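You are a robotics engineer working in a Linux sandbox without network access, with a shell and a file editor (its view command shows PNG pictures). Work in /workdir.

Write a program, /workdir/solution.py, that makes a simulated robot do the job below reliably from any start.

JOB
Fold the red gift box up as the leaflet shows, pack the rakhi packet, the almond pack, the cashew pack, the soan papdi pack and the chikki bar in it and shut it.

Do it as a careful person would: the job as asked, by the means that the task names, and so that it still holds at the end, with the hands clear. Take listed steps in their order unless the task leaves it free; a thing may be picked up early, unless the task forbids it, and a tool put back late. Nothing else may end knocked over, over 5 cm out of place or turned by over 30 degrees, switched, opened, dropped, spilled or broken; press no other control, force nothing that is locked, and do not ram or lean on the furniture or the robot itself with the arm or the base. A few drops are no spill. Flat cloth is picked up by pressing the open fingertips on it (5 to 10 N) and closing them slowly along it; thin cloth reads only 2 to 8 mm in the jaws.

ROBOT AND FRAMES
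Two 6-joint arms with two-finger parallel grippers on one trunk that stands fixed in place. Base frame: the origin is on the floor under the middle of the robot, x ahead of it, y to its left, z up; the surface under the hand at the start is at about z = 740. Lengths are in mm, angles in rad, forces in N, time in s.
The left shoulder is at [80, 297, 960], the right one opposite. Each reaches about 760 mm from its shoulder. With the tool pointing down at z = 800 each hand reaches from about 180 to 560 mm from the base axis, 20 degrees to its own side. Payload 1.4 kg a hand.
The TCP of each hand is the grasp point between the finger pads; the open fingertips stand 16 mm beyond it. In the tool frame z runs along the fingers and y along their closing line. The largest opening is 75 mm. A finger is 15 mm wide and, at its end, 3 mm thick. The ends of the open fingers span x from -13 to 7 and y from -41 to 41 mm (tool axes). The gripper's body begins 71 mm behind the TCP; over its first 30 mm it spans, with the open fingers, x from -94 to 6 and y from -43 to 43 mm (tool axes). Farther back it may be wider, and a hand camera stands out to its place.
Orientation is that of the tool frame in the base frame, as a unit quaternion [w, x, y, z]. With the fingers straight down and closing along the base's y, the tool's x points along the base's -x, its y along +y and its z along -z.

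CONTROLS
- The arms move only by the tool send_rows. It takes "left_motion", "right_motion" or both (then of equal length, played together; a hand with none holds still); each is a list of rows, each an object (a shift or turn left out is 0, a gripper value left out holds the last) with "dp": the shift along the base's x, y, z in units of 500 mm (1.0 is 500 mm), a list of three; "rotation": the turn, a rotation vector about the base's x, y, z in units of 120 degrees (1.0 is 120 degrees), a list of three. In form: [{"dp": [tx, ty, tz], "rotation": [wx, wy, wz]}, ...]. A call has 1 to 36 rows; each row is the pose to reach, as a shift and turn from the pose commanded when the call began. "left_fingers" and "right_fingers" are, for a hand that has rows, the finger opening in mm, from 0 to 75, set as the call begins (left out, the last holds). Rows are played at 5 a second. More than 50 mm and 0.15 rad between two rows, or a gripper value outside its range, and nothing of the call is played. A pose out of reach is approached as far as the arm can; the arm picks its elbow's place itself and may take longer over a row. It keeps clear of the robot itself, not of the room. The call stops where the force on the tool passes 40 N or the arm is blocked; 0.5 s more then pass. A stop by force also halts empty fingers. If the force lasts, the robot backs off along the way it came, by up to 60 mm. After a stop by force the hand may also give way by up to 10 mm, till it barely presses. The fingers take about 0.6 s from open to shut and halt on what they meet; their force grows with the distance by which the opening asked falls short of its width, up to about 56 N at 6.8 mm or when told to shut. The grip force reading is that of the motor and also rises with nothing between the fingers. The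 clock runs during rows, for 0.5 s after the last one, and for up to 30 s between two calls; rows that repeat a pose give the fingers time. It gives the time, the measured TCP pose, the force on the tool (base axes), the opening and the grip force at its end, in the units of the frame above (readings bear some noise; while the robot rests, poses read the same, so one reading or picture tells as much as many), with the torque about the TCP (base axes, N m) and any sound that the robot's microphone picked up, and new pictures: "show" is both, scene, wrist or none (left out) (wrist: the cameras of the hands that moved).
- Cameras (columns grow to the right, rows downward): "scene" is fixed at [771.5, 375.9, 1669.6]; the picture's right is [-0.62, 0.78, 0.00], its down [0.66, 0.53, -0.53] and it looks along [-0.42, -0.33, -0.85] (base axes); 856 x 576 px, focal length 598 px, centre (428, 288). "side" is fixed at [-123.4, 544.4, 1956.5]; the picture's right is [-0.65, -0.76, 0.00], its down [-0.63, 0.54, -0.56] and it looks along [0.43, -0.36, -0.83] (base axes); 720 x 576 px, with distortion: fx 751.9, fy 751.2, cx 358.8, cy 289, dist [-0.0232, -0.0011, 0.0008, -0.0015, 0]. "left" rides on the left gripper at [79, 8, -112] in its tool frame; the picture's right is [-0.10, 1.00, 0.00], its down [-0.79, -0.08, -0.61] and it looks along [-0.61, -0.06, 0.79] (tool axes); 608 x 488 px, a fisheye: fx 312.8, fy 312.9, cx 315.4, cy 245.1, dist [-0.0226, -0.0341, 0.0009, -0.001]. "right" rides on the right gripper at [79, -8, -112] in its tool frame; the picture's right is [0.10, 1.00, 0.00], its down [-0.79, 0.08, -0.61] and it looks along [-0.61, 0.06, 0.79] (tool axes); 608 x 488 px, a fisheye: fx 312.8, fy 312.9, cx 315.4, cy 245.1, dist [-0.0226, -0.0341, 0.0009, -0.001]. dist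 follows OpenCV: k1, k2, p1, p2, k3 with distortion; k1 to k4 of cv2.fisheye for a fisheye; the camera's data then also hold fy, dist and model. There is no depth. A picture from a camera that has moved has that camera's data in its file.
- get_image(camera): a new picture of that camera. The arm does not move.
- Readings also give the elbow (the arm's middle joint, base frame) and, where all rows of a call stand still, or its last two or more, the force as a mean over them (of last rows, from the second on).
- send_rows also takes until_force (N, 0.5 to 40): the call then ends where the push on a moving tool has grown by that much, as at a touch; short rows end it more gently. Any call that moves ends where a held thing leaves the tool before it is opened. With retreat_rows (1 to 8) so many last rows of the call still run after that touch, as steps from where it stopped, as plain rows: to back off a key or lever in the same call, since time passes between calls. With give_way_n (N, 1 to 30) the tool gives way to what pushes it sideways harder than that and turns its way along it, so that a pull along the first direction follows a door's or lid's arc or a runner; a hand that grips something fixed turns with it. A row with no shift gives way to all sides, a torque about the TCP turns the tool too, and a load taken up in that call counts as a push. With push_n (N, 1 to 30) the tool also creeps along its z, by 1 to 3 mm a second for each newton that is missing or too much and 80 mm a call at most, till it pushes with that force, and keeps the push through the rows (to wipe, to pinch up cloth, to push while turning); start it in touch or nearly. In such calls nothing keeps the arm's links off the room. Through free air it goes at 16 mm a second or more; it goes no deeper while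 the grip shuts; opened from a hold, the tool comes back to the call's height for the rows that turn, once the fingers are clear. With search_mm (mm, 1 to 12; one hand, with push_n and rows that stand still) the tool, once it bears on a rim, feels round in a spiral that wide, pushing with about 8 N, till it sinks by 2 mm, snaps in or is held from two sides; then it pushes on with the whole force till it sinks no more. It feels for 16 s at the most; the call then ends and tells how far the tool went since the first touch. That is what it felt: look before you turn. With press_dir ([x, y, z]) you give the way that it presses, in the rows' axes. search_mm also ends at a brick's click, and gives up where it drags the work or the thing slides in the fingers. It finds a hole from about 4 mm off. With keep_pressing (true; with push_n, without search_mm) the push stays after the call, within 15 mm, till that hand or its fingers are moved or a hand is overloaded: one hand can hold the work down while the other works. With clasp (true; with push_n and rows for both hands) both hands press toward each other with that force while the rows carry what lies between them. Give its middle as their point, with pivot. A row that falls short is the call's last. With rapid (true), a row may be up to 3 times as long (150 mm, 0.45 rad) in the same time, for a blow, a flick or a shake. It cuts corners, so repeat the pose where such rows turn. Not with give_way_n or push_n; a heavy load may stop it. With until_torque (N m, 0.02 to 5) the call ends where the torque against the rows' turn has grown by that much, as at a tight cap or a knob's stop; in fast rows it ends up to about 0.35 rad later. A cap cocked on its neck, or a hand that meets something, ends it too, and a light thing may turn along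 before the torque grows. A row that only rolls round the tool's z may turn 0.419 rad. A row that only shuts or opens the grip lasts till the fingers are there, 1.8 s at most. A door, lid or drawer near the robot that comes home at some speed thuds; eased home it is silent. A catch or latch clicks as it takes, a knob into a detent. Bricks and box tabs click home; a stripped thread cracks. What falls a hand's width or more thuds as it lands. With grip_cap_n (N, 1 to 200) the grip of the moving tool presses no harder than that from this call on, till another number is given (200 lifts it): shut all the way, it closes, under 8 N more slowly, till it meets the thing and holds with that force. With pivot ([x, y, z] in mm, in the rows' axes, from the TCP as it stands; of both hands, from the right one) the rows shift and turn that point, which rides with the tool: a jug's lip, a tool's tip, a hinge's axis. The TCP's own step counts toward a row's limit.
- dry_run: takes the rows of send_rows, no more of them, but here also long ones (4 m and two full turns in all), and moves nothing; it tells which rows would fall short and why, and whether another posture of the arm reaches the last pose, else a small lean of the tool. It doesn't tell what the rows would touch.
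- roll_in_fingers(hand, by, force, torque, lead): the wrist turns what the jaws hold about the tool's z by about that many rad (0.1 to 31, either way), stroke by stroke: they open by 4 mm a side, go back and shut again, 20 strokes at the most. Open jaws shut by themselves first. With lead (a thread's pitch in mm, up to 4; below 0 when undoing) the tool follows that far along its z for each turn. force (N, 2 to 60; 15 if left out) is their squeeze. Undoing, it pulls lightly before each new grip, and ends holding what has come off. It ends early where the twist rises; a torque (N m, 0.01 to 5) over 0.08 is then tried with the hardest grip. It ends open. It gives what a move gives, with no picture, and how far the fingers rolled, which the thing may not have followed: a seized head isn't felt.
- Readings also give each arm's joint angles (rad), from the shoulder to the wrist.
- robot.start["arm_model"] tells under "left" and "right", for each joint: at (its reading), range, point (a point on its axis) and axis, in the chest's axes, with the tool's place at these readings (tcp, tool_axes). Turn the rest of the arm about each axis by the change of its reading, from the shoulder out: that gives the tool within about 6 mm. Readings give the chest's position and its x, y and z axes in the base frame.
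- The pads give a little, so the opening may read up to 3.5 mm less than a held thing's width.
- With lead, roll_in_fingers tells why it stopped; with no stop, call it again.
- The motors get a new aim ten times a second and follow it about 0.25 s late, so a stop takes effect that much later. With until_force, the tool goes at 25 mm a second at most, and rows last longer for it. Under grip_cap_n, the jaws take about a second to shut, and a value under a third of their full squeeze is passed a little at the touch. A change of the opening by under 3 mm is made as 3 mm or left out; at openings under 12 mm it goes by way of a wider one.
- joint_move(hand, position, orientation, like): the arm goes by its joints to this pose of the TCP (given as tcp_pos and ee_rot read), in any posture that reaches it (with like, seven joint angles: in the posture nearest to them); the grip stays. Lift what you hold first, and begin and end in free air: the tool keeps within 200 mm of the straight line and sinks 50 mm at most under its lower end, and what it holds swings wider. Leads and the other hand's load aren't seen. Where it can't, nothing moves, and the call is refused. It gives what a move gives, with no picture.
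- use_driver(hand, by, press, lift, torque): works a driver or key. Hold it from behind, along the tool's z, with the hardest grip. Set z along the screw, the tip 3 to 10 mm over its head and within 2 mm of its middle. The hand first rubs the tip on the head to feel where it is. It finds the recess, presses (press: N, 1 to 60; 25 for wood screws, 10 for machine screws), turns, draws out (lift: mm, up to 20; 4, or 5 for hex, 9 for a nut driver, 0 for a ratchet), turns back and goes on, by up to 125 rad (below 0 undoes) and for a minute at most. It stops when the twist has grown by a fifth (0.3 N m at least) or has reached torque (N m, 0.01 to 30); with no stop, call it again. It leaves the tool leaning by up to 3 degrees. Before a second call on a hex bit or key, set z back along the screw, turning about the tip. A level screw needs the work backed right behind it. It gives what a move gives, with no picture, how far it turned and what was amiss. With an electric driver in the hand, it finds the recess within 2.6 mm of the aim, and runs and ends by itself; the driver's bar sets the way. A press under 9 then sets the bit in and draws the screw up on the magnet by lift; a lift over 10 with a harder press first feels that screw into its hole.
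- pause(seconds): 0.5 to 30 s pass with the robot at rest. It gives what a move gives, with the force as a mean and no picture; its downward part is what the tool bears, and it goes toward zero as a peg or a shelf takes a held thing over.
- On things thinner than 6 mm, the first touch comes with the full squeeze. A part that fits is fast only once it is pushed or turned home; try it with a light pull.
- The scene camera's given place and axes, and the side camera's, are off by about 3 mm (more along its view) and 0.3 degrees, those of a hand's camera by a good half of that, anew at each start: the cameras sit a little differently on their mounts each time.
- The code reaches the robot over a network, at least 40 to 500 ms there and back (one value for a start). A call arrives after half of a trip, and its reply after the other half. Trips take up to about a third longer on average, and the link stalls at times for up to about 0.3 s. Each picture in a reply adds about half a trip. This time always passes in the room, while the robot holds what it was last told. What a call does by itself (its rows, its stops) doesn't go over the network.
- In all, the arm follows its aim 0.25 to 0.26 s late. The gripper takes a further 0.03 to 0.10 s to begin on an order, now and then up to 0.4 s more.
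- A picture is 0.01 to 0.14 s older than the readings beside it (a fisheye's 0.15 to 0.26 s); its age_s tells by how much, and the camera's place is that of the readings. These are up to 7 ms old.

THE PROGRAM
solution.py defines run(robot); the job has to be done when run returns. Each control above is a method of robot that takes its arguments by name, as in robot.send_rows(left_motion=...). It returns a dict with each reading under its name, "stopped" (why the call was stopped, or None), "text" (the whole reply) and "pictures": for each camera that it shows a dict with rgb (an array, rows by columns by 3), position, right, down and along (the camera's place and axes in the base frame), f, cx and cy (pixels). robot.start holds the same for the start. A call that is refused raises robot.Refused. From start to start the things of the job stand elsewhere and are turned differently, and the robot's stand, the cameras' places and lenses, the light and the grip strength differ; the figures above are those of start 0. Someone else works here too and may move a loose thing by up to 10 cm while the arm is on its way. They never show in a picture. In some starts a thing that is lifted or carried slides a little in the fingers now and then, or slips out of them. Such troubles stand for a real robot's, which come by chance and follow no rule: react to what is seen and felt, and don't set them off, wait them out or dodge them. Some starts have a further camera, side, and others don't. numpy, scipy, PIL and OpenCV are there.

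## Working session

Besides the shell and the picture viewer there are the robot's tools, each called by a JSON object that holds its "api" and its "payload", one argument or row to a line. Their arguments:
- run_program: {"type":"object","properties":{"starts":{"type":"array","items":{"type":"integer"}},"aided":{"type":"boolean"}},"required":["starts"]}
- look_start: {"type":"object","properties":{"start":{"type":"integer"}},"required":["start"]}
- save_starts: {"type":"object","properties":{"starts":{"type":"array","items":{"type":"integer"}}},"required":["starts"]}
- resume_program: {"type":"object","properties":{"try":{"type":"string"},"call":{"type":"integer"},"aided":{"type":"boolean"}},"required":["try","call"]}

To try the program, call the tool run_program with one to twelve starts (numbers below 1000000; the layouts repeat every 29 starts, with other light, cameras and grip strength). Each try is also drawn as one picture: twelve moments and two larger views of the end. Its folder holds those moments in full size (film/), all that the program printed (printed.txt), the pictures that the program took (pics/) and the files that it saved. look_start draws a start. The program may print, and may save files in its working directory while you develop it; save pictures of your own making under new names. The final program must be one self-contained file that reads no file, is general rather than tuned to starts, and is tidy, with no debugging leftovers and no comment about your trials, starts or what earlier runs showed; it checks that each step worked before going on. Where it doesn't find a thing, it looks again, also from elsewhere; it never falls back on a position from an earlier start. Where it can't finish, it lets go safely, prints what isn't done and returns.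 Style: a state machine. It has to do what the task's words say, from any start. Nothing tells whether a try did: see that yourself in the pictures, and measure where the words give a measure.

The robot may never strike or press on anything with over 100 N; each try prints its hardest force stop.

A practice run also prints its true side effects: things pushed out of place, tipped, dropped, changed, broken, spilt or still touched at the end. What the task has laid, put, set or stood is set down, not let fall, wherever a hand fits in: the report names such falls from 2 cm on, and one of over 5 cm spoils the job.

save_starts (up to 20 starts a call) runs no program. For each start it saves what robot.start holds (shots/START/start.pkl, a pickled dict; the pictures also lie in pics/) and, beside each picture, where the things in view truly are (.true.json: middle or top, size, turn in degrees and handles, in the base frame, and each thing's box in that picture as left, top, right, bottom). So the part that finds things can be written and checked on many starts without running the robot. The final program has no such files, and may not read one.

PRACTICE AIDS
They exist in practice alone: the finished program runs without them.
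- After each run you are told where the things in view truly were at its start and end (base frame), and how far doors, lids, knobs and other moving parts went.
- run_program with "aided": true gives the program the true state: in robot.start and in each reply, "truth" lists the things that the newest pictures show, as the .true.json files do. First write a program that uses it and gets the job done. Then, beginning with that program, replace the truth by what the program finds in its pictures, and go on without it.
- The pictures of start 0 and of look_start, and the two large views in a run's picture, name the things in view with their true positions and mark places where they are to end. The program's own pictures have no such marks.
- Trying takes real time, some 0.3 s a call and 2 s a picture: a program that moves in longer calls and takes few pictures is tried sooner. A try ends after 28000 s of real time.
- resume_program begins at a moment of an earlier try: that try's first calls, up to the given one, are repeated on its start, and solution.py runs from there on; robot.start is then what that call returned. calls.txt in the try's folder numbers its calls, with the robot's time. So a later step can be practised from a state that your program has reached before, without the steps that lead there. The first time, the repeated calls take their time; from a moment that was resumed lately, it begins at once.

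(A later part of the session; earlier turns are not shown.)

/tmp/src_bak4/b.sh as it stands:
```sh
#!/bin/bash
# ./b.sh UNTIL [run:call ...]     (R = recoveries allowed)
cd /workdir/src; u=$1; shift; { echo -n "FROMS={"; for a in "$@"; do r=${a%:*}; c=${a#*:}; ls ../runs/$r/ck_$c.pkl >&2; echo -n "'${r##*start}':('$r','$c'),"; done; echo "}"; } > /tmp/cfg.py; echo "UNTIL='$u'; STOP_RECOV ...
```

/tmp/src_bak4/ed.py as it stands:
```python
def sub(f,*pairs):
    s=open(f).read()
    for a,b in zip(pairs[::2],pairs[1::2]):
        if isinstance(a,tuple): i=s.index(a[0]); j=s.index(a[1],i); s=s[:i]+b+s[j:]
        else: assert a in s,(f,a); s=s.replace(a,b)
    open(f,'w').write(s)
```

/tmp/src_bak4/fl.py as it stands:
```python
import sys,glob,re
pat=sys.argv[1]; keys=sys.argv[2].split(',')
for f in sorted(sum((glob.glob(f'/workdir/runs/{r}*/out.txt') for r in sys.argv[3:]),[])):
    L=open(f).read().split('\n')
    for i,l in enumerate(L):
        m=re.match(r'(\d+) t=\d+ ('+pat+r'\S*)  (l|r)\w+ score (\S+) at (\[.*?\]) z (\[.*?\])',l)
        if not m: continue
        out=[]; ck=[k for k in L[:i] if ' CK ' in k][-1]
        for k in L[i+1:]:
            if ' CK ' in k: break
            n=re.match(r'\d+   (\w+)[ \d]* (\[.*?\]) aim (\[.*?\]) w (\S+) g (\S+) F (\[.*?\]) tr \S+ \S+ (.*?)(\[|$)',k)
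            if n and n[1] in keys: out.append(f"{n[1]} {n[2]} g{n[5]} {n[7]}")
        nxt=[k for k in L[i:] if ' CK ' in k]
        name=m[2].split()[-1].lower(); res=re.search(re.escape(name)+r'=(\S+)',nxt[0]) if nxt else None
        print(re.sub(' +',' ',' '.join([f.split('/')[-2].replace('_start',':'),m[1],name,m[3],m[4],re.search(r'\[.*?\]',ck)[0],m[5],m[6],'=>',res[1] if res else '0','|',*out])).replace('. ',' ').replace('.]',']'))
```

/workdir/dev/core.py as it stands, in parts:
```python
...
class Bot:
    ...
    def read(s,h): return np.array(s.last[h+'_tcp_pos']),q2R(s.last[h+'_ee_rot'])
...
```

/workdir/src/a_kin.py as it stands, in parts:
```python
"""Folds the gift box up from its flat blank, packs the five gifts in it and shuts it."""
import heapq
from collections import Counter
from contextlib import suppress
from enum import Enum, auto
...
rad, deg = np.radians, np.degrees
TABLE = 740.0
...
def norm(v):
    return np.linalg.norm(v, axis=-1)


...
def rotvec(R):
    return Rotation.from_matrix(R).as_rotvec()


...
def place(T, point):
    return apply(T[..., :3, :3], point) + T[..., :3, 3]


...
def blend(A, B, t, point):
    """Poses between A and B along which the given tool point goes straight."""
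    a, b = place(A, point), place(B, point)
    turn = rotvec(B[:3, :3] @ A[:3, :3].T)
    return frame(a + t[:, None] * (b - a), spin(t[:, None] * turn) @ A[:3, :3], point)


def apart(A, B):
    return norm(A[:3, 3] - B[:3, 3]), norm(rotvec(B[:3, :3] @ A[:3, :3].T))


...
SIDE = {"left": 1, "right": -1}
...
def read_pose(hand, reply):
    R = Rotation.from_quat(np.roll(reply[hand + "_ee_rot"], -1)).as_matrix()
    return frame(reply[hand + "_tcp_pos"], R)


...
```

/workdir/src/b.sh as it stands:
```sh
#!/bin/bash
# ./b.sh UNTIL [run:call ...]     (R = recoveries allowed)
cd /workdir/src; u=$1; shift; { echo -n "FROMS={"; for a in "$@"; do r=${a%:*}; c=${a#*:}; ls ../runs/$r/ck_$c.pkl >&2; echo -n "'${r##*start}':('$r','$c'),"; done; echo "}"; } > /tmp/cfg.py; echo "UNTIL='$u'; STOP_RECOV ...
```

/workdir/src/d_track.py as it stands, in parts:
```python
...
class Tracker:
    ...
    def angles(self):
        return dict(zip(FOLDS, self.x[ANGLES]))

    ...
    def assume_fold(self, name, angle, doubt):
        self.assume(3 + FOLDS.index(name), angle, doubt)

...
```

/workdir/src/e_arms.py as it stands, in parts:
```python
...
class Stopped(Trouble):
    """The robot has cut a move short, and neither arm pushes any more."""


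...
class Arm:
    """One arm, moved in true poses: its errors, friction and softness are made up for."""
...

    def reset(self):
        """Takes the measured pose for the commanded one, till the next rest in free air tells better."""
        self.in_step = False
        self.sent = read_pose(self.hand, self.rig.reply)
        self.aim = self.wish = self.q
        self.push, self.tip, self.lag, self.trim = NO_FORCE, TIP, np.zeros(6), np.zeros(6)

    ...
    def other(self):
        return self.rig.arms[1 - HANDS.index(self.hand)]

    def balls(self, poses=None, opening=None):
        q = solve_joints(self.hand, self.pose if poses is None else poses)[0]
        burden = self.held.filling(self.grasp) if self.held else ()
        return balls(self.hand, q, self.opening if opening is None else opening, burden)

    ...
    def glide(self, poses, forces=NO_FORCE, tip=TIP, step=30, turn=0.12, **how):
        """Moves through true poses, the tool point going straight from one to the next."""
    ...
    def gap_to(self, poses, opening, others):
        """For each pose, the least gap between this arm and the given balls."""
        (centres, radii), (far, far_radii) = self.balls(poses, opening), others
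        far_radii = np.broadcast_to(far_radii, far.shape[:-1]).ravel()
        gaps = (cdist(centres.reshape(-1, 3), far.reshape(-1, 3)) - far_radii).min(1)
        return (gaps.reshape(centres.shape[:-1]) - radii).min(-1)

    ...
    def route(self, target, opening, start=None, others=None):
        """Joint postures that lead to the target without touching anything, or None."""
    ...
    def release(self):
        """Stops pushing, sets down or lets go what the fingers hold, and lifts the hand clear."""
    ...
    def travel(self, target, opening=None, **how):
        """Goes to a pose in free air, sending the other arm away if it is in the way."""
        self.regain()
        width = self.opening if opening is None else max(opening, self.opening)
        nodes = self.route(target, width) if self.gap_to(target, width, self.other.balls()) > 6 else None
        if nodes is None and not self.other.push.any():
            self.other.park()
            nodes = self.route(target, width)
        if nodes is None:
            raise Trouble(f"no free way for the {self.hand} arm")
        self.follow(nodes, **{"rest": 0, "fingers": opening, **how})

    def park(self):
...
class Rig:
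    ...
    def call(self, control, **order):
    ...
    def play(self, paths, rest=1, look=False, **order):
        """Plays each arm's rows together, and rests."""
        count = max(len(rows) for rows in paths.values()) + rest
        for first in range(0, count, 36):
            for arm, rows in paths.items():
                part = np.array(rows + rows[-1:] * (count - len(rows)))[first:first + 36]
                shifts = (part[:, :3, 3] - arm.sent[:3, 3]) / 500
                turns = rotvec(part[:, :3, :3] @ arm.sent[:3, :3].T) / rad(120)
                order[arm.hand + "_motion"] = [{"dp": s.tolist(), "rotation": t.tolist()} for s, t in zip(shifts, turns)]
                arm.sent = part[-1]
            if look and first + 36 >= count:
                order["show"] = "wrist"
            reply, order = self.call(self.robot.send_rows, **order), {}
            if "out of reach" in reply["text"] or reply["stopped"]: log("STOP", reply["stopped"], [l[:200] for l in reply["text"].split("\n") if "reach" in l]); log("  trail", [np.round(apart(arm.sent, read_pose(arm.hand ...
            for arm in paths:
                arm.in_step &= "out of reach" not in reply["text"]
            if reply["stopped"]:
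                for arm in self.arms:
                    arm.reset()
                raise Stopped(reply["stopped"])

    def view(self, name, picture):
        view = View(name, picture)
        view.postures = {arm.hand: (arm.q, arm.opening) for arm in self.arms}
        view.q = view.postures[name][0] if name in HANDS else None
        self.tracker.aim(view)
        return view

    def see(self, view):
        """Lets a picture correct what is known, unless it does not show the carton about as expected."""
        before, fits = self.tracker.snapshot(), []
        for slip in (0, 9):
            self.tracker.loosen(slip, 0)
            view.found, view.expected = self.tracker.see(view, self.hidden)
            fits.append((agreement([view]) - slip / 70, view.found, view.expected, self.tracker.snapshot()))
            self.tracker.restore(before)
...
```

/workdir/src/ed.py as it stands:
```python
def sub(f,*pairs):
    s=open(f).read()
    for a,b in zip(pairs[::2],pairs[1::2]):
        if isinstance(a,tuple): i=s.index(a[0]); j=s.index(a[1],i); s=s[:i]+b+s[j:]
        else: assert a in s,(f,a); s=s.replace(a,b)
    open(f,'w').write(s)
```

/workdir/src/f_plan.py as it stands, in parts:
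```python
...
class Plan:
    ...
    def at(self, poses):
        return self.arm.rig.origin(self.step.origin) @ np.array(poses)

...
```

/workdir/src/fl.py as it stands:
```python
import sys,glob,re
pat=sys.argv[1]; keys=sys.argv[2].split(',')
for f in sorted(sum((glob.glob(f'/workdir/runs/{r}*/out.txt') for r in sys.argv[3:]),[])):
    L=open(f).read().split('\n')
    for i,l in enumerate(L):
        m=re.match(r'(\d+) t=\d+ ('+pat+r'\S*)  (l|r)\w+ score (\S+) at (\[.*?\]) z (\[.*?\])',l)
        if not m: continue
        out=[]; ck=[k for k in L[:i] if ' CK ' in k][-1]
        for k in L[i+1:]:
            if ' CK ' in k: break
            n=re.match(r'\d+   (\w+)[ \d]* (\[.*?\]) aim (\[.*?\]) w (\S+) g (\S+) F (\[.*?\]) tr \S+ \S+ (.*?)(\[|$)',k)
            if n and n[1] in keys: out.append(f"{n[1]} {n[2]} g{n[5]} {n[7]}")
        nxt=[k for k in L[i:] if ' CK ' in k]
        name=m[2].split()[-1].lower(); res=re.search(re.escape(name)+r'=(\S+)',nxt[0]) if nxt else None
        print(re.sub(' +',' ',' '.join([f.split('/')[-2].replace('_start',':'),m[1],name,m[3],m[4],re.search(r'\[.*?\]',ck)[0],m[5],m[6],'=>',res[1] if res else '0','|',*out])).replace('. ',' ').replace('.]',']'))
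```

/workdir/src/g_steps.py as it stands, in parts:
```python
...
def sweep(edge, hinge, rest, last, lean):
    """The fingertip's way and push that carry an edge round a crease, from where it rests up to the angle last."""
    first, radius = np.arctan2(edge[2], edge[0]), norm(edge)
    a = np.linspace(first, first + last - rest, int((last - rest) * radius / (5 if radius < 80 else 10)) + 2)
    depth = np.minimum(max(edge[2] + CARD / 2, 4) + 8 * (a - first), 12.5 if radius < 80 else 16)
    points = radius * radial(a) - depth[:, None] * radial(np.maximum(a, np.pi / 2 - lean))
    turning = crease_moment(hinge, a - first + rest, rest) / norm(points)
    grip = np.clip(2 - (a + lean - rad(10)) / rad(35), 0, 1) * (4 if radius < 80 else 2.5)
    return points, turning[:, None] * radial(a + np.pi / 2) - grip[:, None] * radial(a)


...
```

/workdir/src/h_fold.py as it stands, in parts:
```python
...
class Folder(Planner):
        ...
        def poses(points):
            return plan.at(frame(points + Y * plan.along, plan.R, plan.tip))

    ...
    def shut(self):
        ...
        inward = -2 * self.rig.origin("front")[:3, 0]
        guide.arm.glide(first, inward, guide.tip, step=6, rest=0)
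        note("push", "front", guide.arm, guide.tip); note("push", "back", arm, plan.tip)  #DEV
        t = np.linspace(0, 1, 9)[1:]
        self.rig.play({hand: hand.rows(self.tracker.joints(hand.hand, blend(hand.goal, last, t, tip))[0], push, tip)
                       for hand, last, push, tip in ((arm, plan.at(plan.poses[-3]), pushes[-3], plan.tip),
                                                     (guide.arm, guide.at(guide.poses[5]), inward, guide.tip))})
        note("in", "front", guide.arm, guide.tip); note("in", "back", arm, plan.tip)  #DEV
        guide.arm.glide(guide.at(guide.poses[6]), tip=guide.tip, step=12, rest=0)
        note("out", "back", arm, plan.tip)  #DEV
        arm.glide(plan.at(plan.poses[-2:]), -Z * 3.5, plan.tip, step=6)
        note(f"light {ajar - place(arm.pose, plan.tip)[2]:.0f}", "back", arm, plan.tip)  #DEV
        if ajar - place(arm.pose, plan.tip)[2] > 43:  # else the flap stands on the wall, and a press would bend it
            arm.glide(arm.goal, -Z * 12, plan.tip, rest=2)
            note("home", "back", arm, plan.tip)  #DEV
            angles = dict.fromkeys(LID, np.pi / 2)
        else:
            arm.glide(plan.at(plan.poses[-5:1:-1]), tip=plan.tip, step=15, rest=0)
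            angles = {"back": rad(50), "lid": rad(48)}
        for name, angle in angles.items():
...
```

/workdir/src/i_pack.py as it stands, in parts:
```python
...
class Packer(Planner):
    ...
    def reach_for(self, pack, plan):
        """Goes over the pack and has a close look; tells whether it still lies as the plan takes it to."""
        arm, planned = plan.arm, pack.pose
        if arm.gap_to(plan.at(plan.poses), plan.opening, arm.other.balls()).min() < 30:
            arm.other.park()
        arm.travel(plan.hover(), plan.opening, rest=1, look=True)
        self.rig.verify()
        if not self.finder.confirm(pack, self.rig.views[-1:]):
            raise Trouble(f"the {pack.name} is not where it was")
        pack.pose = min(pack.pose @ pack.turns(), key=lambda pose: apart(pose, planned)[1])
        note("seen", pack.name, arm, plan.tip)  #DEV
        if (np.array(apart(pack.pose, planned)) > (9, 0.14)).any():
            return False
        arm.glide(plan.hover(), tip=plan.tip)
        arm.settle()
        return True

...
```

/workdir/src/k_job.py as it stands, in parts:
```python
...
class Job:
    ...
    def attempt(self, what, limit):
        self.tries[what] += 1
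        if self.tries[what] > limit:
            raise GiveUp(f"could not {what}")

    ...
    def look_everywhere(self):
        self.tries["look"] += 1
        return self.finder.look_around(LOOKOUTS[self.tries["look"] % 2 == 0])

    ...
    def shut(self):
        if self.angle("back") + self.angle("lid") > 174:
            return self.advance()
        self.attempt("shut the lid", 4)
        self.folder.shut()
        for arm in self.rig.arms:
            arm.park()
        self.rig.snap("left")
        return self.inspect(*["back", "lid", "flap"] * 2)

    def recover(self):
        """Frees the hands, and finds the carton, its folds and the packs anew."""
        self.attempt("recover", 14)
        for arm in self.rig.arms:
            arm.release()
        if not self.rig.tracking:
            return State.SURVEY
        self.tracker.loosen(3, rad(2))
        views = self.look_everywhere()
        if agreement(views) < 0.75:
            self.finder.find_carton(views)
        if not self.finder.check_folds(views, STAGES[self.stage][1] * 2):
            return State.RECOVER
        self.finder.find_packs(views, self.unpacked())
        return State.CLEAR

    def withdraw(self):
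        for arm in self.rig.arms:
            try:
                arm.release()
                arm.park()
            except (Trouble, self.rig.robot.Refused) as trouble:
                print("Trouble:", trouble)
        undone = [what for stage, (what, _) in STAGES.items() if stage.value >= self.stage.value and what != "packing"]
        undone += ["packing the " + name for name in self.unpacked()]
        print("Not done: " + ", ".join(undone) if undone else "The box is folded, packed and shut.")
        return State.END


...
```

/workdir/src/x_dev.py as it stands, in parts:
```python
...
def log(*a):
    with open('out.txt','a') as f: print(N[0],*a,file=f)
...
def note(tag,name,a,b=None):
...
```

```bash
cd /workdir/runs; n=$(grep -n "FOLD THE WING+" 061_start45/out.txt | head -1 | cut -d: -f1); tail -n +$((n)) 061_start45/out.txt | grep "FOLD\|PRY\|hook\|more\|PICK\|seen\|confirm\|CK\|find_pack" | cut -c1-200 | sed 's/front=.. top=.. inner=..//' | head -60
```

```text
244 t=562 FOLD THE WING+  right score 1.60 at [119. 257.  23.] z [0.16, 0.26, -0.95] x [-0.1, 1.0, 0.3] | left score 0.62 at [-35. 172.  20.] z [0.1, -0.49, -0.87] x [-0.2, 0.8, -0.5] gap 35
249   hook [40.9 27.3 -3.8] aim [43.5 22.  -1.3] w 75.0 g 0.0 F [ 5. -1.  2.] tr 34 0.11 wing+=8 [399.0, 49.0, 742.0] -178.0 
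252   more [34.9 29.2 -1.7] aim [-32.   22.    3.1] w 75.0 g 0.1 F [ 8.  3. 18.] tr 45 0.17 wing+=16 [399.0, 49.0, 742.0] -177.0 
257 CK FLAPS [392.  49.] -177  side+=88 fore+=90 aft+=89 wing+=24 side-=88 fore-=90 aft-=88
257 t=592 FOLD THE WING+  right score 1.74 at [115. 257.  29.] z [0.15, 0.27, -0.95] x [-0.1, 1.0, 0.3] | left score 0.67 at [-35. 172.  20.] z [0.11, -0.49, -0.87] x [-0.2, 0.8, -0.5] gap 34
262   hook [36.3 22.5  2.1] aim [39.5 22.   4.7] w 75.0 g 0.1 F [ 6. -3.  1.] tr 35 0.12 wing+=24 [399.0, 50.0, 742.0] -177.0 
265   more [-33.5  23.9  -0.8] aim [-32.   22.    3.1] w 74.8 g 0.1 F [ 2. -0. 10.] tr 34 0.12 wing+=172 [399.0, 49.0, 742.0] -177.0 
270 CK FLAPS [393.  49.] -177  side+=88 fore+=90 aft+=89 wing+=94 side-=89 fore-=90 aft-=89
270 t=618 PRY UP THE WING-  right score 0.84 at [-117.  258.   18.] z [-0.05, -0.0, -1.0] x [-0.1, 1.0, -0.0] 
283 CK FLAPS [393.  47.] -178  side+=88 fore+=90 aft+=89 wing+=94 side-=89 fore-=90 aft-=89 wing-=9
283 t=652 FOLD THE WING-  right score 1.72 at [-119.  257.   23.] z [-0.18, 0.25, -0.95] x [0.0, 1.0, 0.3] | left score 0.14 at [ 38. 174.  20.] z [0.48, -0.15, -0.87] x [-0.8, 0.3, -0.5] gap 22
288   hook [ 41.3 -23.5  -5.1] aim [ 43.1 -22.   -1.3] w 75.0 g 0.0 F [ 8. -1.  1.] tr 41 0.16 wing-=10 [398.0, 50.0, 742.0] -177.0 
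291   more [-59.7 -28.8  -6.7] aim [-31.9 -22.    3.1] w 74.6 g 0.0 F [ 2. -2. 15.] tr 39 0.10 wing-=84 [398.0, 50.0, 742.0] -177.0 
296 CK FLAPS [392.  49.] -177  side+=88 fore+=90 aft+=88 wing+=93 side-=88 fore-=90 aft-=88 wing-=72
296 t=680 FOLD THE WING-  right score 1.75 at [-89. 257.  55.] z [-0.18, 0.25, -0.95] x [0.0, 1.0, 0.3] | left score 0.29 at [ 38. 174.  20.] z [0.48, -0.15, -0.87] x [-0.8, 0.3, -0.5] gap 22
301   hook [  8.8 -21.1  26.4] aim [ 13.5 -22.   29.9] w 75.0 g 0.0 F [ 5.  0. -2.] tr 7 0.01 wing-=77 [398.0, 50.0, 742.0] -177.0 
304   more [-70.4 -28.5  -6.3] aim [-31.9 -22.    3.1] w 74.6 g 0.1 F [-1. -0. 14.] tr 36 0.08 wing-=84 [398.0, 50.0, 742.0] -177.0 
309 CK FLAPS [392.  49.] -177  side+=88 fore+=90 aft+=88 wing+=93 side-=88 fore-=90 aft-=88 wing-=72
309 t=706 FOLD THE WING-  right score 1.60 at [-88. 262.  54.] z [-0.17, 0.49, -0.85] x [0.0, 0.9, 0.5] | left score 0.50 at [ 37. 173.  20.] z [0.4, -0.3, -0.87] x [-0.7, 0.5, -0.5] gap 43
316   hook [ 11.8 -19.6  25.6] aim [ 12.8 -22.   30.1] w 75.0 g 0.0 F [ 4. -0. -2.] tr 7 0.02 wing-=73 [398.0, 50.0, 742.0] -177.0 
319   more [-45.7 -20.9  -1.3] aim [-32.  -22.    3.1] w 74.7 g 0.1 F [-0. -2. 15.] tr 55 0.17 wing-=172 [398.0, 50.0, 742.0] -177.0 
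324 CK FLAPS [392.  49.] -177  side+=88 fore+=90 aft+=88 wing+=93 side-=88 fore-=90 aft-=88 wing-=98
324 t=734 PRY UP THE FLAP  right score 1.38 at [ 49. 322.  18.] z [-0.0, 0.05, -1.0] x [-1.0, -0.0, 0.0] 
337 CK FLAPS [394.  46.] -178  flap=13 side+=88 fore+=90 aft+=88 wing+=94 side-=88 fore-=89 aft-=88 wing-=98
337 t=770 FOLD THE FLAP  right score 1.97 at [ -0. 323.  23.] z [-0.01, 0.17, -0.99] x [-1.0, -0.0, 0.0] | left score 1.58 at [ 36. -21.  19.] z [-0.2, 0.06, -0.98] x [-0.9, 0.3, 0.2] gap 129
342   hook [39.7 -1.2 -4.4] aim [42.6  0.  -1.3] w 75.0 g 0.8 F [5. 1. 4.] tr 22 0.08 flap=12 [398.0, 48.0, 741.0] -177.0 
349 CK FLAPS [392.  47.] -177  flap=79 side+=88 fore+=90 aft+=89 wing+=94 side-=88 fore-=89 aft-=88 wing-=98
349 t=794 FOLD THE BACK WALL UP  right score 1.54 at [ 95. 252.  41.] z [-0.08, 0.4, -0.91] x [0.0, -0.9, -0.4] | left score 0.59 at [-30. -43.  20.] z [-0.06, -0.5, -0.87] x [0.1, 0.9, -0.5] gap 25
362 CK BACK [392.  47.] -178  back=18 flap=78 side+=88 fore+=90 aft+=90 wing+=93 side-=88 fore-=89 aft-=89 wing-=97
362 t=825 PICK UP THE RAKHI PACKET  left score 1.43 at [   3. -364.   21.] z [-0.02, 0.34, -0.94] x [0.0, -0.9, -0.3] 
362 t=825 SET DOWN THE RAKHI PACKET  left score 1.71 at [ 5. 43. 23.] z [0.34, 0.01, -0.94] x [-0.9, -0.0, -0.3] 
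363   confirm rakhi packet [-0.8  0.8 -1.5] 0.58
363   seen [-6.1  0.4 35.6] aim [-5.6 -0.6 36.5] w 64.3 g 0.0 F [-0. -0.  0.] tr 4 0.01  [397.0, 49.0, 741.0] -178.0 err [-7.3  1.3 -0.2] 1 tilt 0
376   confirm rakhi packet [-0.8  4.   0.8] 0.8
376 CK PACK [392.  47.] -178  back=19 flap=78 side+=88 fore+=90 aft+=90 wing+=94 side-=88 fore-=89 aft-=88 wing-=97
376 t=858 PICK UP THE ALMOND PACK  left score 1.58 at [ 114. -262.   20.] z [-0.14, -0.1, -0.98] x [-0.8, -0.6, 0.2] 
376 t=858 SET DOWN THE ALMOND PACK  left score 1.42 at [  10. -303.   20.] z [-0.17, -0.0, -0.98] x [-1.0, -0.0, 0.2] 
377   confirm almond pack [-1.9 -1.3  0.5] 0.69
377   seen [-4.1  1.4 32.6] aim [-3.6  0.2 33.2] w 74.2 g 0.0 F [ 0. -0.  0.] tr 4 0.01  [397.0, 48.0, 741.0] -178.0 err [-7.9 -0.9  0.2] 0 tilt 0
388   confirm almond pack [4. 0. 0.] 0.67
388 CK PACK [392.  47.] -178  back=19 flap=78 side+=88 fore+=90 aft+=90 wing+=94 side-=88 fore-=89 aft-=88 wing-=97
388 t=881 PICK UP THE ALMOND PACK  left score 1.77 at [   8. -303.   20.] z [0.17, 0.0, -0.98] x [-1.0, -0.0, -0.2] 
388 t=881 SET DOWN THE ALMOND PACK  left score 1.30 at [-38. -28.  23.] z [0.17, 0.01, -0.98] x [-1.0, -0.0, -0.2] 
389   confirm almond pack [ 1.2  0.  -2.5] 0.64
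389   seen [ 7.5  1.  35.6] aim [ 8.2  0.4 35.6] w 73.6 g 0.0 F [-2.  0. -0.] tr 2 0.01  [397.0, 48.0, 741.0] -178.0 err [-4.8  0.  -2.5] 0 tilt 0
403   confirm almond pack [-4.6  3.4  0.5] 0.7
403 CK PACK [392.  47.] -178  back=19 flap=78 side+=88 fore+=90 aft+=90 wing+=94 side-=88 fore-=89 aft-=88 wing-=97
403 t=907 PICK UP THE CASHEW PACK  left score 1.90 at [-108. -293.   20.] z [0.0, 0.0, -1.0] x [-0.9, 0.5, 0.0] 
403 t=907 SET DOWN THE CASHEW PACK  left score 1.32 at [ 46. -28.  22.] z [0.0, 0.0, -1.0] x [-1.0, -0.0, 0.0] 
404   confirm cashew pack [-16.  -17.9   0.8] 0.25
406   confirm cashew pack [-16.  -18.7  -0.8] 0.23
406 find_pack cashew pack [421.6 364.7 749. ] 0.66 0.49
406   seen [67.6 17.  36. ] aim [66.2 17.2 34.9] w 73.6 g 0.0 F [-3. -2. -0.] tr 5 0.01  [397.0, 48.0, 741.0] -178.0 err [16.6 -6.3 -1. ] -1 tilt 0
406 CK PACK [392.  47.] -178  back=19 flap=78 side+=88 fore+=90 aft+=90 wing+=93 side-=88 fore-=89 aft-=88 wing-=97
406 t=910 PICK UP THE CASHEW PACK  left score 1.96 at [ -41. -317.   18.] z [0.0, 0.0, -1.0] x [-0.9, 0.5, 0.0] 
406 t=910 SET DOWN THE CASHEW PACK  left score 1.21 at [ 46. -28.  22.] z [0.0, 0.0, -1.0] x [-1.0, -0.0, 0.0] 
407   confirm cashew pack [-16.6   3.2   0.5] 0.47
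409   confirm cashew pack [-16.6   3.2   0.5] 0.47
409   seen [18.   3.7 31.5] aim [13.9  5.5 32.8] w 73.6 g 0.1 F [ 1.  2. -1.] tr 6 0.01  [397.0, 48.0, 741.0] -178.0 err [ 0.  -3.1 -0.5] -1 tilt 0
409 CK PACK [392.  47.] -178  back=19 flap=78 side+=88 fore+=90 aft+=90 wing+=93 side-=88 fore-=89 aft-=88 wing-=97
```

```bash
cd /workdir/runs; awk '$1>=286 && $1<=320' 061_start45/out.txt | grep "hook\|sweep\|more\|press\|settle\|see right" | cut -c1-150; cd ../src; python3 fl.py "FOLD THE WING-" hook,sweep,more 061 | cut -c1-260 | head -14; grep -n "wing" c_carton.py | head
```

```text
286   press left 18 [-0.3  1.2 19.7]
287 see right 85/89  [-5.3 -2.5] -0.4 
287    settle right [-0.  -0.8  0.3] [-0.1 -0.5  0.8 -0.7  0.   0. ]
288   hook [ 41.3 -23.5  -5.1] aim [ 43.1 -22.   -1.3] w 75.0 g 0.0 F [ 8. -1.  1.] tr 41 0.16 wing-=10 [398.0, 50.0, 742.0] -177.0 
289   sweep [  1.7 -23.4  33. ] aim [  0.7 -22.   32.5] w 75.0 g 0.2 F [ 7. -0.  1.] tr 34 0.13 wing-=86 [398.0, 50.0, 742.0] -177.0 
290   sweep [-59.9 -27.9  -4.6] aim [-31.9 -22.    6.1] w 74.7 g 0.0 F [ 1. -0.  7.] tr 19 0.04 wing-=84 [398.0, 50.0, 742.0] -177.0 
291   more [-59.7 -28.8  -6.7] aim [-31.9 -22.    3.1] w 74.6 g 0.0 F [ 2. -2. 15.] tr 39 0.10 wing-=84 [398.0, 50.0, 742.0] -177.0 
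294 see right 73/100  [-6.1 -2.1] -0.5 wing-=97/72
299   press left 18 [-0.5  2.2 20.9]
300 see right 89/99  [-5.8 -0.9] -0.5 
300    settle right [ 1.2 -0.5  1.1] [-0.1 -0.3  0.3 -0.4  0.1  0.1]
301   hook [  8.8 -21.1  26.4] aim [ 13.5 -22.   29.9] w 75.0 g 0.0 F [ 5.  0. -2.] tr 7 0.01 wing-=77 [398.0, 50.0, 742.0] -177.0 
302   sweep [-36.6 -21.   19.5] aim [-16.  -22.   28.3] w 75.0 g 0.2 F [5. 1. 0.] tr 19 0.07 wing-=148 [398.0, 50.0, 742.0] -177.0 
303   sweep [-69.3 -28.   -4.5] aim [-31.9 -22.    6.1] w 74.6 g 0.0 F [-2. -0.  9.] tr 19 0.03 wing-=84 [398.0, 50.0, 742.0] -177.0 
304   more [-70.4 -28.5  -6.3] aim [-31.9 -22.    3.1] w 74.6 g 0.1 F [-1. -0. 14.] tr 36 0.08 wing-=84 [398.0, 50.0, 742.0] -177.0 
307 see right 76/103  [-6.1 -0.8] -0.4 wing-=97/72
312   press left 18 [ 0.5  0.3 18.3]
313 see right 98/107  [-5.6 -1.1] -0.5 
313    settle right [-1.1 -1.   1.8] [-0.1 -0.7  0.9 -0.4 -0.1  0.1]
314    settle right [-1.5 -1.5 -0.8] [-0.2 -0.3  0.7 -0.4 -0.1 -0. ]
316   hook [ 11.8 -19.6  25.6] aim [ 12.8 -22.   30.1] w 75.0 g 0.0 F [ 4. -0. -2.] tr 7 0.02 wing-=73 [398.0, 50.0, 742.0] -177.0 
317   sweep [-27.1 -20.   18.3] aim [-16.2 -22.   28.2] w 75.0 g 0.3 F [ 6.  1. -1.] tr 19 0.08 wing-=143 [398.0, 50.0, 742.0] -177.0 
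318   sweep [-44.9 -21.4   1. ] aim [-32.  -22.    6.1] w 74.7 g 0.1 F [ 1. -1.  8.] tr 33 0.09 wing-=172 [398.0, 50.0, 742.0] -177.0 
319   more [-45.7 -20.9  -1.3] aim [-32.  -22.    3.1] w 74.7 g 0.1 F [-0. -2. 15.] tr 55 0.17 wing-=172 [398.0, 50.0, 742.0] -177.0 
061:33 258 wing- r 1.39 [399 45] [-118 257 23] [-0.17, 0.26, -0.95] => 96 | hook [ 39.5 -24.3 -5 ] g0.1 wing-=12 sweep [ 0.1 -25.2 31.5] g0.0 wing-=85 sweep [-39 -27.5 0.6] g0.1 wing-=172 more [-39 -28 -0.1] g0.1 wing-=172 
061:45 283 wing- r 1.72 [393 47] [-119 257 23] [-0.18, 0.25, -0.95] => 72 | hook [ 41.3 -23.5 -5.1] g0.0 wing-=10 sweep [ 1.7 -23.4 33 ] g0.2 wing-=86 sweep [-59.9 -27.9 -4.6] g0.0 wing-=84 more [-59.7 -28.8 -6.7] g0.0 wing-=84 
061:45 296 wing- r 1.75 [392 49] [-89 257 55] [-0.18, 0.25, -0.95] => 72 | hook [ 8.8 -21.1 26.4] g0.0 wing-=77 sweep [-36.6 -21 19.5] g0.2 wing-=148 sweep [-69.3 -28 -4.5] g0.0 wing-=84 more [-70.4 -28.5 -6.3] g0.1 wing-=84 
061:45 309 wing- r 1.60 [392 49] [-88 262 54] [-0.17, 0.49, -0.85] => 98 | hook [ 11.8 -19.6 25.6] g0.0 wing-=73 sweep [-27.1 -20 18.3] g0.3 wing-=143 sweep [-44.9 -21.4 1 ] g0.1 wing-=172 more [-45.7 -20.9 -1.3] g0.1 wing-=172 
061:47 285 wing- r 1.42 [391 47] [-118 262 23] [-0.17, 0.49, -0.85] => 97 | hook [ 41.7 -21.1 -3.8] g0.6 wing-=11 sweep [ 1.9 -21.8 34.1] g1.0 wing-=87 sweep [-42.1 -23.7 2 ] g0.0 wing-=172 more [-42.2 -23.8 -0 ] g0.0 wing-=172 
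061:50 277 wing- r 1.72 [387 48] [-118 257 23] [-0.18, 0.25, -0.95] => 96 | hook [ 40.7 -23.6 -6 ] g0.2 wing-=10 sweep [ 2.4 -23.7 32.4] g0.2 wing-=84 sweep [-38.8 -27.2 -0.2] g0.1 wing-=172 more [-39.3 -25.6 -1.7] g0.0 wing-=172 
061:51 271 wing- r 1.21 [391 45] [-118 262 23] [-0.16, 0.49, -0.85] => 94 | hook [ 40.6 -21.9 -4.4] g0.6 wing-=13 sweep [ 1.2 -23 31.8] g0.4 wing-=87 sweep [-36.3 -23.7 0.9] g0.0 wing-=172 more [-36.3 -24.1 0.1] g0.0 wing-=172 
061:52 278 wing- r 1.47 [389 46] [-118 262 24] [-0.16, 0.49, -0.86] => 115 | hook [ 39.8 -22.1 -4.7] g0.3 wing-=14 sweep [ 0.2 -23.2 31.6] g0.1 wing-=88 sweep [-41.4 -24.8 1 ] g0.1 wing-=172 more [-41.4 -24.6 -0.2] g0.1 wing-=172 
061:53 272 wing- r 1.46 [386 44] [-118 262 23] [-0.16, 0.5, -0.85] => 97 | hook [ 41.5 -22.7 -5.5] g0.2 wing-=11 sweep [ -0.8 -23 32 ] g0.3 wing-=91 sweep [-45.7 -24.5 1 ] g0.2 wing-=172 more [-45.7 -25.1 -0.4] g0.1 wing-=172 
061:54 311 wing- r 1.43 [387 47] [-118 262 23] [-0.17, 0.49, -0.85] => 96 | hook [ 41.4 -22.5 -4.1] g1.3 wing-=10 sweep [ 3.9 -23.1 33.1] g1.7 wing-=83 sweep [-37.4 -24.6 1.3] g0.0 wing-=172 more [-37.2 -25.5 -0.2] g0.0 wing-=172 
061:55 264 wing- r 1.23 [388 45] [-118 257 23] [-0.18, 0.25, -0.95] => 95 | hook [ 39.5 -22.3 -4.8] g1.2 wing-=12 sweep [ 0.7 -21.7 32 ] g0.8 wing-=86 sweep [-40.6 -25 0.8] g0.1 wing-=172 more [-40.8 -26.4 -0.6] g0.1 wing-=172 
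061:56 277 wing- r 1.72 [387 46] [-118 257 23] [-0.17, 0.25, -0.95] => 97 | hook [ 40.1 -21.9 -6.4] g0.0 wing-=12 sweep [ -0.4 -21.4 30.8] g0.3 wing-=88 sweep [-45.5 -25.2 -0.6] g0.0 wing-=172 more [-46 -25 -2] g0.0 wing-=172 
28:    wing = [(97.2, 146), (104, 147.3), (112, 152.3), (121, 160.5), (131, 174), (142.2, 195), (142.2, 278.5),
34:        panels["wing" + sign] = ("lid", np.multiply(wing, (s, 1)), (s * 97.2, 236), (s, 0))
```

```bash
cd /workdir/src; cat > /tmp/q.py <<'E'
import glob,re,collections
R=collections.defaultdict(list)
for f in sorted(glob.glob('/workdir/runs/05[69]*/out.txt')+glob.glob('/workdir/runs/061*/out.txt')):
    L=open(f).read().split('\n')
    for i,l in enumerate(L):
        m=re.search(r'FOLD THE (SIDE.|WING.|FLAP) +(\w)',l)
        if m:
            S=[]
            for x in L[i+1:i+30]:
                if ' CK ' in x: break
                if '   sweep' in x: S.append(x)
            if len(S)<2: continue
            p=[[float(v) for v in a.split()] for a in re.findall(r'\[([^\]]*)\]',S[1])[:2]]
            a=re.search(re.escape(m[1].lower())+r'=(\d+)',S[1])
            R[m[1]+m[2]].append('%+.0f/%+.0f:%s'%(p[0][0]-p[1][0],p[0][2]-p[1][2],a and a[1])); aim=p[1]
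            R[m[1]+m[2]+'aim']=[str(aim)]
for k in sorted(R): print(k,' '.join(R[k]))
E
python3 /tmp/q.py; grep -n -A8 "def crease_moment\|def rest_angle" c_carton.py
```

```text
FLAPl -11/-7:153
FLAPlaim [-24.9, 0.0, 20.8]
FLAPr -11/-6:150 -15/-5:147 -11/-6:151 -10/-6:149 -10/-9:157 -14/-5:150 -10/-3:125 -11/-7:156 -14/-7:155 -12/-7:153 -12/-8:157 -12/-8:154 -12/-8:155 -11/-7:152 -10/-6:152 -11/-6:152 -11/-8:155 -12/-6:147 -11/-8:154 -10/-6:150 -12/-8:152 -10/-7:153 -11/-5:151 -11/-7:150
FLAPraim [-24.9, -0.0, 20.7]
SIDE+l -10/-2:161 -6/-3:161 -4/-3:161 -6/-2:162 -2/+1:153 +1/-3:159
SIDE+laim [-38.6, -58.0, 12.9]
SIDE+r -0/-2:156 -1/-1:155 -0/-2:154 +1/-3:155 -6/-2:162 -5/-3:154 -2/-5:161 -6/-3:161 -3/-5:160 -2/-4:159 -4/-4:161 -1/-7:161 -3/-2:158 -6/-5:161 -7/-4:161 -3/-4:161 -3/-4:161 -6/-3:161 -5/-4:161 -2/-4:157
SIDE+raim [-38.6, 58.0, 12.9]
SIDE-l -12/-2:155 -6/-1:151 +0/+0:47 +0/+0:62 +0/+0:75 +0/+0:74 +0/+0:74 +0/+0:62 -5/-0:153 -2/-4:161 -5/+1:151 -11/-2:151 -8/-1:147 -10/+0:150 -13/+2:151 -8/-1:153 -6/+2:153 -8/+0:149 -8/+0:153 -12/+1:152 -9/-2:154 -8/+2:151 -9/+0:153 -7/+0:152 -8/-0:154 -7/+1:152
SIDE-laim [-38.6, 58.0, 12.9]
SIDE-r -10/-1:149 -56/-18:12 -10/-1:149 -7/+1:150 -8/-1:149
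SIDE-raim [-38.6, -58.0, 12.9]
WING+l -7/-4:172
WING+laim [-31.9, 22.0, 6.1]
WING+r -5/-4:172 -5/-5:172 -4/-5:172 -6/-4:168 -4/-2:170 -4/-4:172 -3/-4:170 -4/-4:172 -4/-5:172 -6/-4:170 -4/-4:170 -6/-2:170 -4/-5:172 -5/-2:170 +66/-7:16 -2/-3:168 -5/-2:169 -6/-3:168 -6/-5:172 -5/-5:172 -6/-4:171 -5/-4:172 -4/-4:171 -6/-4:168
WING+raim [-31.9, 22.0, 6.1]
WING-l +1/-4:172
WING-laim [-31.9, -22.0, 6.1]
WING-r -9/-5:172 -9/-6:172 -13/+4:162 -12/-6:172 -6/-5:172 -14/-4:172 -8/-4:172 -7/-5:172 -10/-6:172 -7/-5:172 -10/-6:172 -12/-4:172 -8/-5:172 -7/-6:172 -28/-11:84 -37/-11:84 -13/-5:172 -10/-4:172 -7/-6:172 -4/-5:172 -10/-5:172 -14/-5:172 -6/-5:172 -9/-5:172 -14/-7:172
WING-raim [-31.9, -22.0, 6.1]
115:def rest_angle(folded):
116-    """Where a crease springs back to after it has been folded that far."""
117-    return 0.58 * np.maximum(folded - rad(12), 0)
118-
119-
120:def crease_moment(name, angle, rest):
121-    """What it takes (N mm) to hold a crease at an angle; a side bears on its ears when it is folded far over."""
122-    width = 2 * abs(PANELS[name].crease[:3, 1]) @ PANELS[name].half
123-    strain = np.clip(angle - np.maximum(rest, rest_angle(angle)), 0, None) + rad(7)
124-    return width * strain + ("side" in name) * 1750 * np.clip(angle - rad(136), 0, rad(24))
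125-
126-
127-def panel_boxes(frames, names):
128-    """The panels as boxes: pose and half size."""
```

```bash
cd /workdir/src; cat > /tmp/e.py <<'E'
from ed import sub
sub('a_kin.py','import heapq\n','import heapq\nimport re\n')
sub('e_arms.py','''"""The robot has cut a move short, and neither arm pushes any more."""''','''"""The robot has cut a move short."""''',
'''    def reset(self):
        """Takes the measured pose for the commanded one, till the next rest in free air tells better."""
        self.in_step = False
        self.sent = read_pose(self.hand, self.rig.reply)
''','''    def reset(self, sent=None):
        """Takes that pose or the measured one for the commanded one, till the next rest in free air tells better."""
        self.in_step = False
        self.sent = read_pose(self.hand, self.rig.reply) if sent is None else sent
''',
('''        count = max(len(rows) for rows in paths.values()) + rest''','''    def view(self, name, picture)'''),
'''        count = max(len(rows) for rows in paths.values()) + rest
        for first in range(0, count, 36):
            parts = {}
            for arm, rows in paths.items():
                part = np.array(rows + rows[-1:] * (count - len(rows)))[first:first + 36]
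                shifts = (part[:, :3, 3] - arm.sent[:3, 3]) / 500
                turns = rotvec(part[:, :3, :3] @ arm.sent[:3, :3].T) / rad(120)
                order[arm.hand + "_motion"] = [{"dp": s.tolist(), "rotation": t.tolist()} for s, t in zip(shifts, turns)]
                parts[arm], arm.sent = [arm.sent, *part], part[-1]
            if look and first + 36 >= count:
                order["show"] = "wrist"
            reply, order = self.call(self.robot.send_rows, **order), {}
            if "out of reach" in reply["text"] or reply["stopped"]: log("STOP", reply["stopped"], [l[:200] for l in reply["text"].split("\\n") if "reach" in l]); log("  trail", [np.round(apart(arm.sent, read_pose(arm.hand, reply)), 2).tolist() for arm in paths])  #DEV
            if reply["stopped"]:
                for arm in self.arms:
                    arm.reset()
                raise Stopped(reply["stopped"])
            short = re.search(r"out of reach.*?row (\\d+).*?short by ([\\d.]+) mm", reply["text"])
            if short:
                return self.fall_short(paths, parts, int(short[1]), float(short[2]))

    def fall_short(self, paths, parts, row, miss):
        """A call has ended that many mm short of a row that is out of reach; only a small miss is put up with."""
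        for arm, part in parts.items():
            share = 1 - min(miss / max(apart(*part[row - 1:row + 1])[0], 1), 1)
            arm.sent, arm.in_step = blend(*part[row - 1:row + 1], np.array([share]), np.zeros(3))[0], False
        if any(apart(arm.sent, rows[-1])[0] > (30 if arm.push.any() else 8) for arm, rows in paths.items()):
            for arm in paths:
                arm.reset(arm.sent)
            raise Stopped("a pose is out of the arm's reach")

''',
'''        nodes = self.route(target, width) if self.gap_to(target, width, self.other.balls()) > 6 else None
''','''        nodes = self.route(target, width) if self.gap_to(target, width, self.other.balls()) > 25 else None
''')
sub('i_pack.py','''        if arm.gap_to(plan.at(plan.poses), plan.opening, arm.other.balls()).min() < 30:
            arm.other.park()
''','''        arm.other.park()
''')
sub('g_steps.py','''12.5 if radius < 80 else 16)''','''16 if radius > 80 or "wing" in hinge else 12.5)''',
'rest, rest) / norm(points)','rest, rest) / (radius - np.minimum(depth, 12.5))')
sub('k_job.py','''        for arm in self.rig.arms:
            arm.release()
        if not self.rig.tracking:''','''        self.free_hands()
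        if not self.rig.tracking:''',
('''        for arm in self.rig.arms:
            try:
                arm.release()''','''        undone ='''),'''        self.free_hands()
''',
'''    def recover(self):''','''    def free_hands(self):
        """Lets go and withdraws both hands; one may have to make way before the other can."""
        for action in Arm.release, Arm.park:
            for arm in self.rig.arms * 2:
                with suppress(Trouble, self.rig.robot.Refused):
                    action(arm)

    def recover(self):''')
E
./pp /tmp/e.py; grep -n "def release" -A16 e_arms.py; grep -n "def see" -B2 -A62 d_track.py | head -150
```

```text
207:    def release(self):
208-        """Stops pushing, sets down or lets go what the fingers hold, and lifts the hand clear."""
209-        if self.held and self.squeeze > 3 and self.opening > self.held.size[1] - 7:
210-            drop = np.linspace(0, self.held.pose[2, 3] - self.held.size[2] / 2 - TABLE + 8, 20)
211-            with suppress(Stopped):
212-                self.rig.play({self: list(shifted(self.sent, -Z * drop[:, None]))}, until_force=5)
213-            self.reset()
214-        width, self.held = self.opening + 12 * (self.squeeze > 2.5 and self.opening > 1), None
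215-        with suppress(Stopped):
216-            self.glide(self.pose if self.push.any() else self.goal, rest=2, fingers=width)
217-        if self.goal[2, 3] < TABLE + 110:
218-            self.glide(shifted(self.goal, Z * (TABLE + 120 - self.goal[2, 3])), step=15)
219-
220-    def travel(self, target, opening=None, **how):
221-        """Goes to a pose in free air, sending the other arm away if it is in the way."""
222-        self.regain()
223-        width = self.opening if opening is None else max(opening, self.opening)
159-        self.seen_at[hand] = q
160-
161:    def see(self, view, hidden):
162-        """Fits the state to a picture; returns how many edge points were found and how many were expected."""
163-        if view.name in HANDS:
164-            self.move_on(view.name, view.q)
165-        prior, information = self.x.copy(), np.linalg.inv(self.cov)
166-        for limit in (45, 24, 12, 6, 3, 3):
167-            self.aim(view)
168-            panel, own, pixels, normals, slope = self.edges(view, hidden)
169-            if len(panel) < 10:
170-                return 0, 0
171-            J = self.sensitivity(view, panel, own, slope)[1]
172-            reach = np.clip(2 + 2.5 * np.sqrt(((J @ self.cov) * J).sum(1)), 3, limit)
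173-            if reach.max() < limit / 2:
174-                continue
175-            offsets, found = find_red_edges(view, pixels, normals, reach)
176-            target = (pixels * normals).sum(1) + offsets
177-            noise = np.maximum(0.7, reach / 4)
178-            for _ in range(3):
179-                points, J = self.sensitivity(view, panel, own, slope)
180-                miss = target - (view.project(points) * normals).sum(1)
181-                weight = found / (noise**2 + miss**2) / 4
182-                cov = np.linalg.inv(information + (J.T * weight) @ J)
183-                self.x += cov @ (J.T @ (weight * miss) - information @ (self.x - prior))
184-        self.cov = (cov + cov.T) / 2
185-        self.aim(view)
186-        view.fit = panel, pixels, normals, offsets, found  #DEV
187-        return np.sum(found & (abs(miss) < 1.5)), len(found)
188-
189-
```

```bash
cd /workdir/src; cat > /tmp/e.py <<'E'
from ed import sub
sub('h_fold.py','''        guide.arm.glide(guide.at(guide.poses[6]), tip=guide.tip, step=12, rest=0)
        note("out", "back", arm, plan.tip)  #DEV
        arm.glide(plan.at(plan.poses[-2:]), -Z * 3.5, plan.tip, step=6)
''','''        guided = place(guide.arm.pose, guide.tip)[2] < TABLE + 81  # else the finger rides on the lid
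        guide.arm.glide(guide.at(guide.poses[6]), tip=guide.tip, step=12, rest=0)
        note("out", "back", arm, plan.tip)  #DEV
        if guided:
            arm.glide(plan.at(plan.poses[-2:]), -Z * 3.5, plan.tip, step=6)
''')
sub('k_job.py','''        self.attempt("shut the lid", 4)
''','''        self.attempt("shut the lid", 5)
        if self.tries["shut the lid"] > 1:  # the flap may have been bent
            self.tracker.assume_fold("flap", self.tracker.angles["flap"] - rad(15), rad(16))
            self.look_everywhere()
''')
E
./pp /tmp/e.py; cd ../runs; awk '$1>=50' 061_start51/out.txt | grep -B14 -A12 "is not where" | grep -v settle | cut -c1-180; cd ../src; R=3 ./b.sh END 061_start54:443 061_start52:337 061_start45:283
```

```text
65   nip [ 57.7 -57.   -7.2] aim [ 56.7 -56.8  -7.2] w 60.8 g 14.6 F [ 0. -0. 27.] tr 51 0.14  [394.0, 31.0, 741.0] -176.0 
66   lean 12 [ -4.  -57.9  -4.7] aim [ -2.8 -57.1  -5.2] w 60.8 g 12.7 F [ 3. -1. 27.] tr 43 0.10 side+=11 [394.0, 31.0, 741.0] -176.0 
67   lean 24 [ -4.9 -57.3  -4.1] aim [ -2.8 -57.1  -5.2] w 59.6 g 8.0 F [ 4. -2. 28.] tr 51 0.08 side+=23 [394.0, 31.0, 741.0] -176.0 
68   lean 36 [ -6.3 -57.2  -3.9] aim [ -2.8 -57.1  -5.2] w 58.4 g 10.1 F [ 3. -1. 27.] tr 71 0.17 side+=36 [394.0, 31.0, 741.0] -176.0 
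70 see left 138/165  [ 2.6 -3.6] -0.1 
70 CK SIDES [397.  27.] -176 top=4 inner=7 side+=13 wing+=13
70 t=163 PICK UP THE CHIKKI BAR  right score 1.47 at [-156.  389.   21.] z [0.34, 0.0, -0.94] x [-0.9, -0.0, -0.3] 
70 t=163 SET DOWN THE CHIKKI BAR  right score 1.30 at [-121.  407.   21.] z [0.34, 0.0, -0.94] x [-0.9, -0.0, -0.3] 
71 see right 45/46  [ 3.3 -4.7] -0.1 
71   confirm chikki bar [  5.3 -17.9   2. ] 0.17
72 see scene 251/256  [ 2.3 -4.6] -0.1 
73 see side 292/298  [ 2.3 -4.5] -0.1 
73   confirm chikki bar [ 17.9 -17.9   0.8] 0.22
73 find_pack chikki bar [ 588.8 -375.4  751.8] 0.46 0.31
73 TROUBLE the chikki bar is not where it was
73 CK SIDES [396.  27.] -176 top=4 inner=7 side+=12 wing+=13
78 see left 283/289  [ 1.8 -2.8] 0.1 
79 see left 137/138  [ 2.  -2.9] 0.1 
80 see left 178/181  [ 1.3 -3.6] 0.1 
81 see right 282/289  [ 0.8 -3.7] 0.0 
82 see right 153/154  [ 1. -4.] -0.0 
83 see right 208/211  [ 0.9 -4. ] -0.0 
84 see scene 241/244  [ 2. -4.] -0.1 
85 see side 307/313  [ 2.1 -4.2] -0.1 
85   scan side+ 12 -> side+=15 0.016
85   scan fore+ 0 ->  0.0
85   scan aft+ 0 ->  0.023
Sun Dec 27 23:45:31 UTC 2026../runs/061_start54/ck_443.pkl
../runs/061_start52/ck_337.pkl
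../runs/061_start45/ck_283.pkl
```

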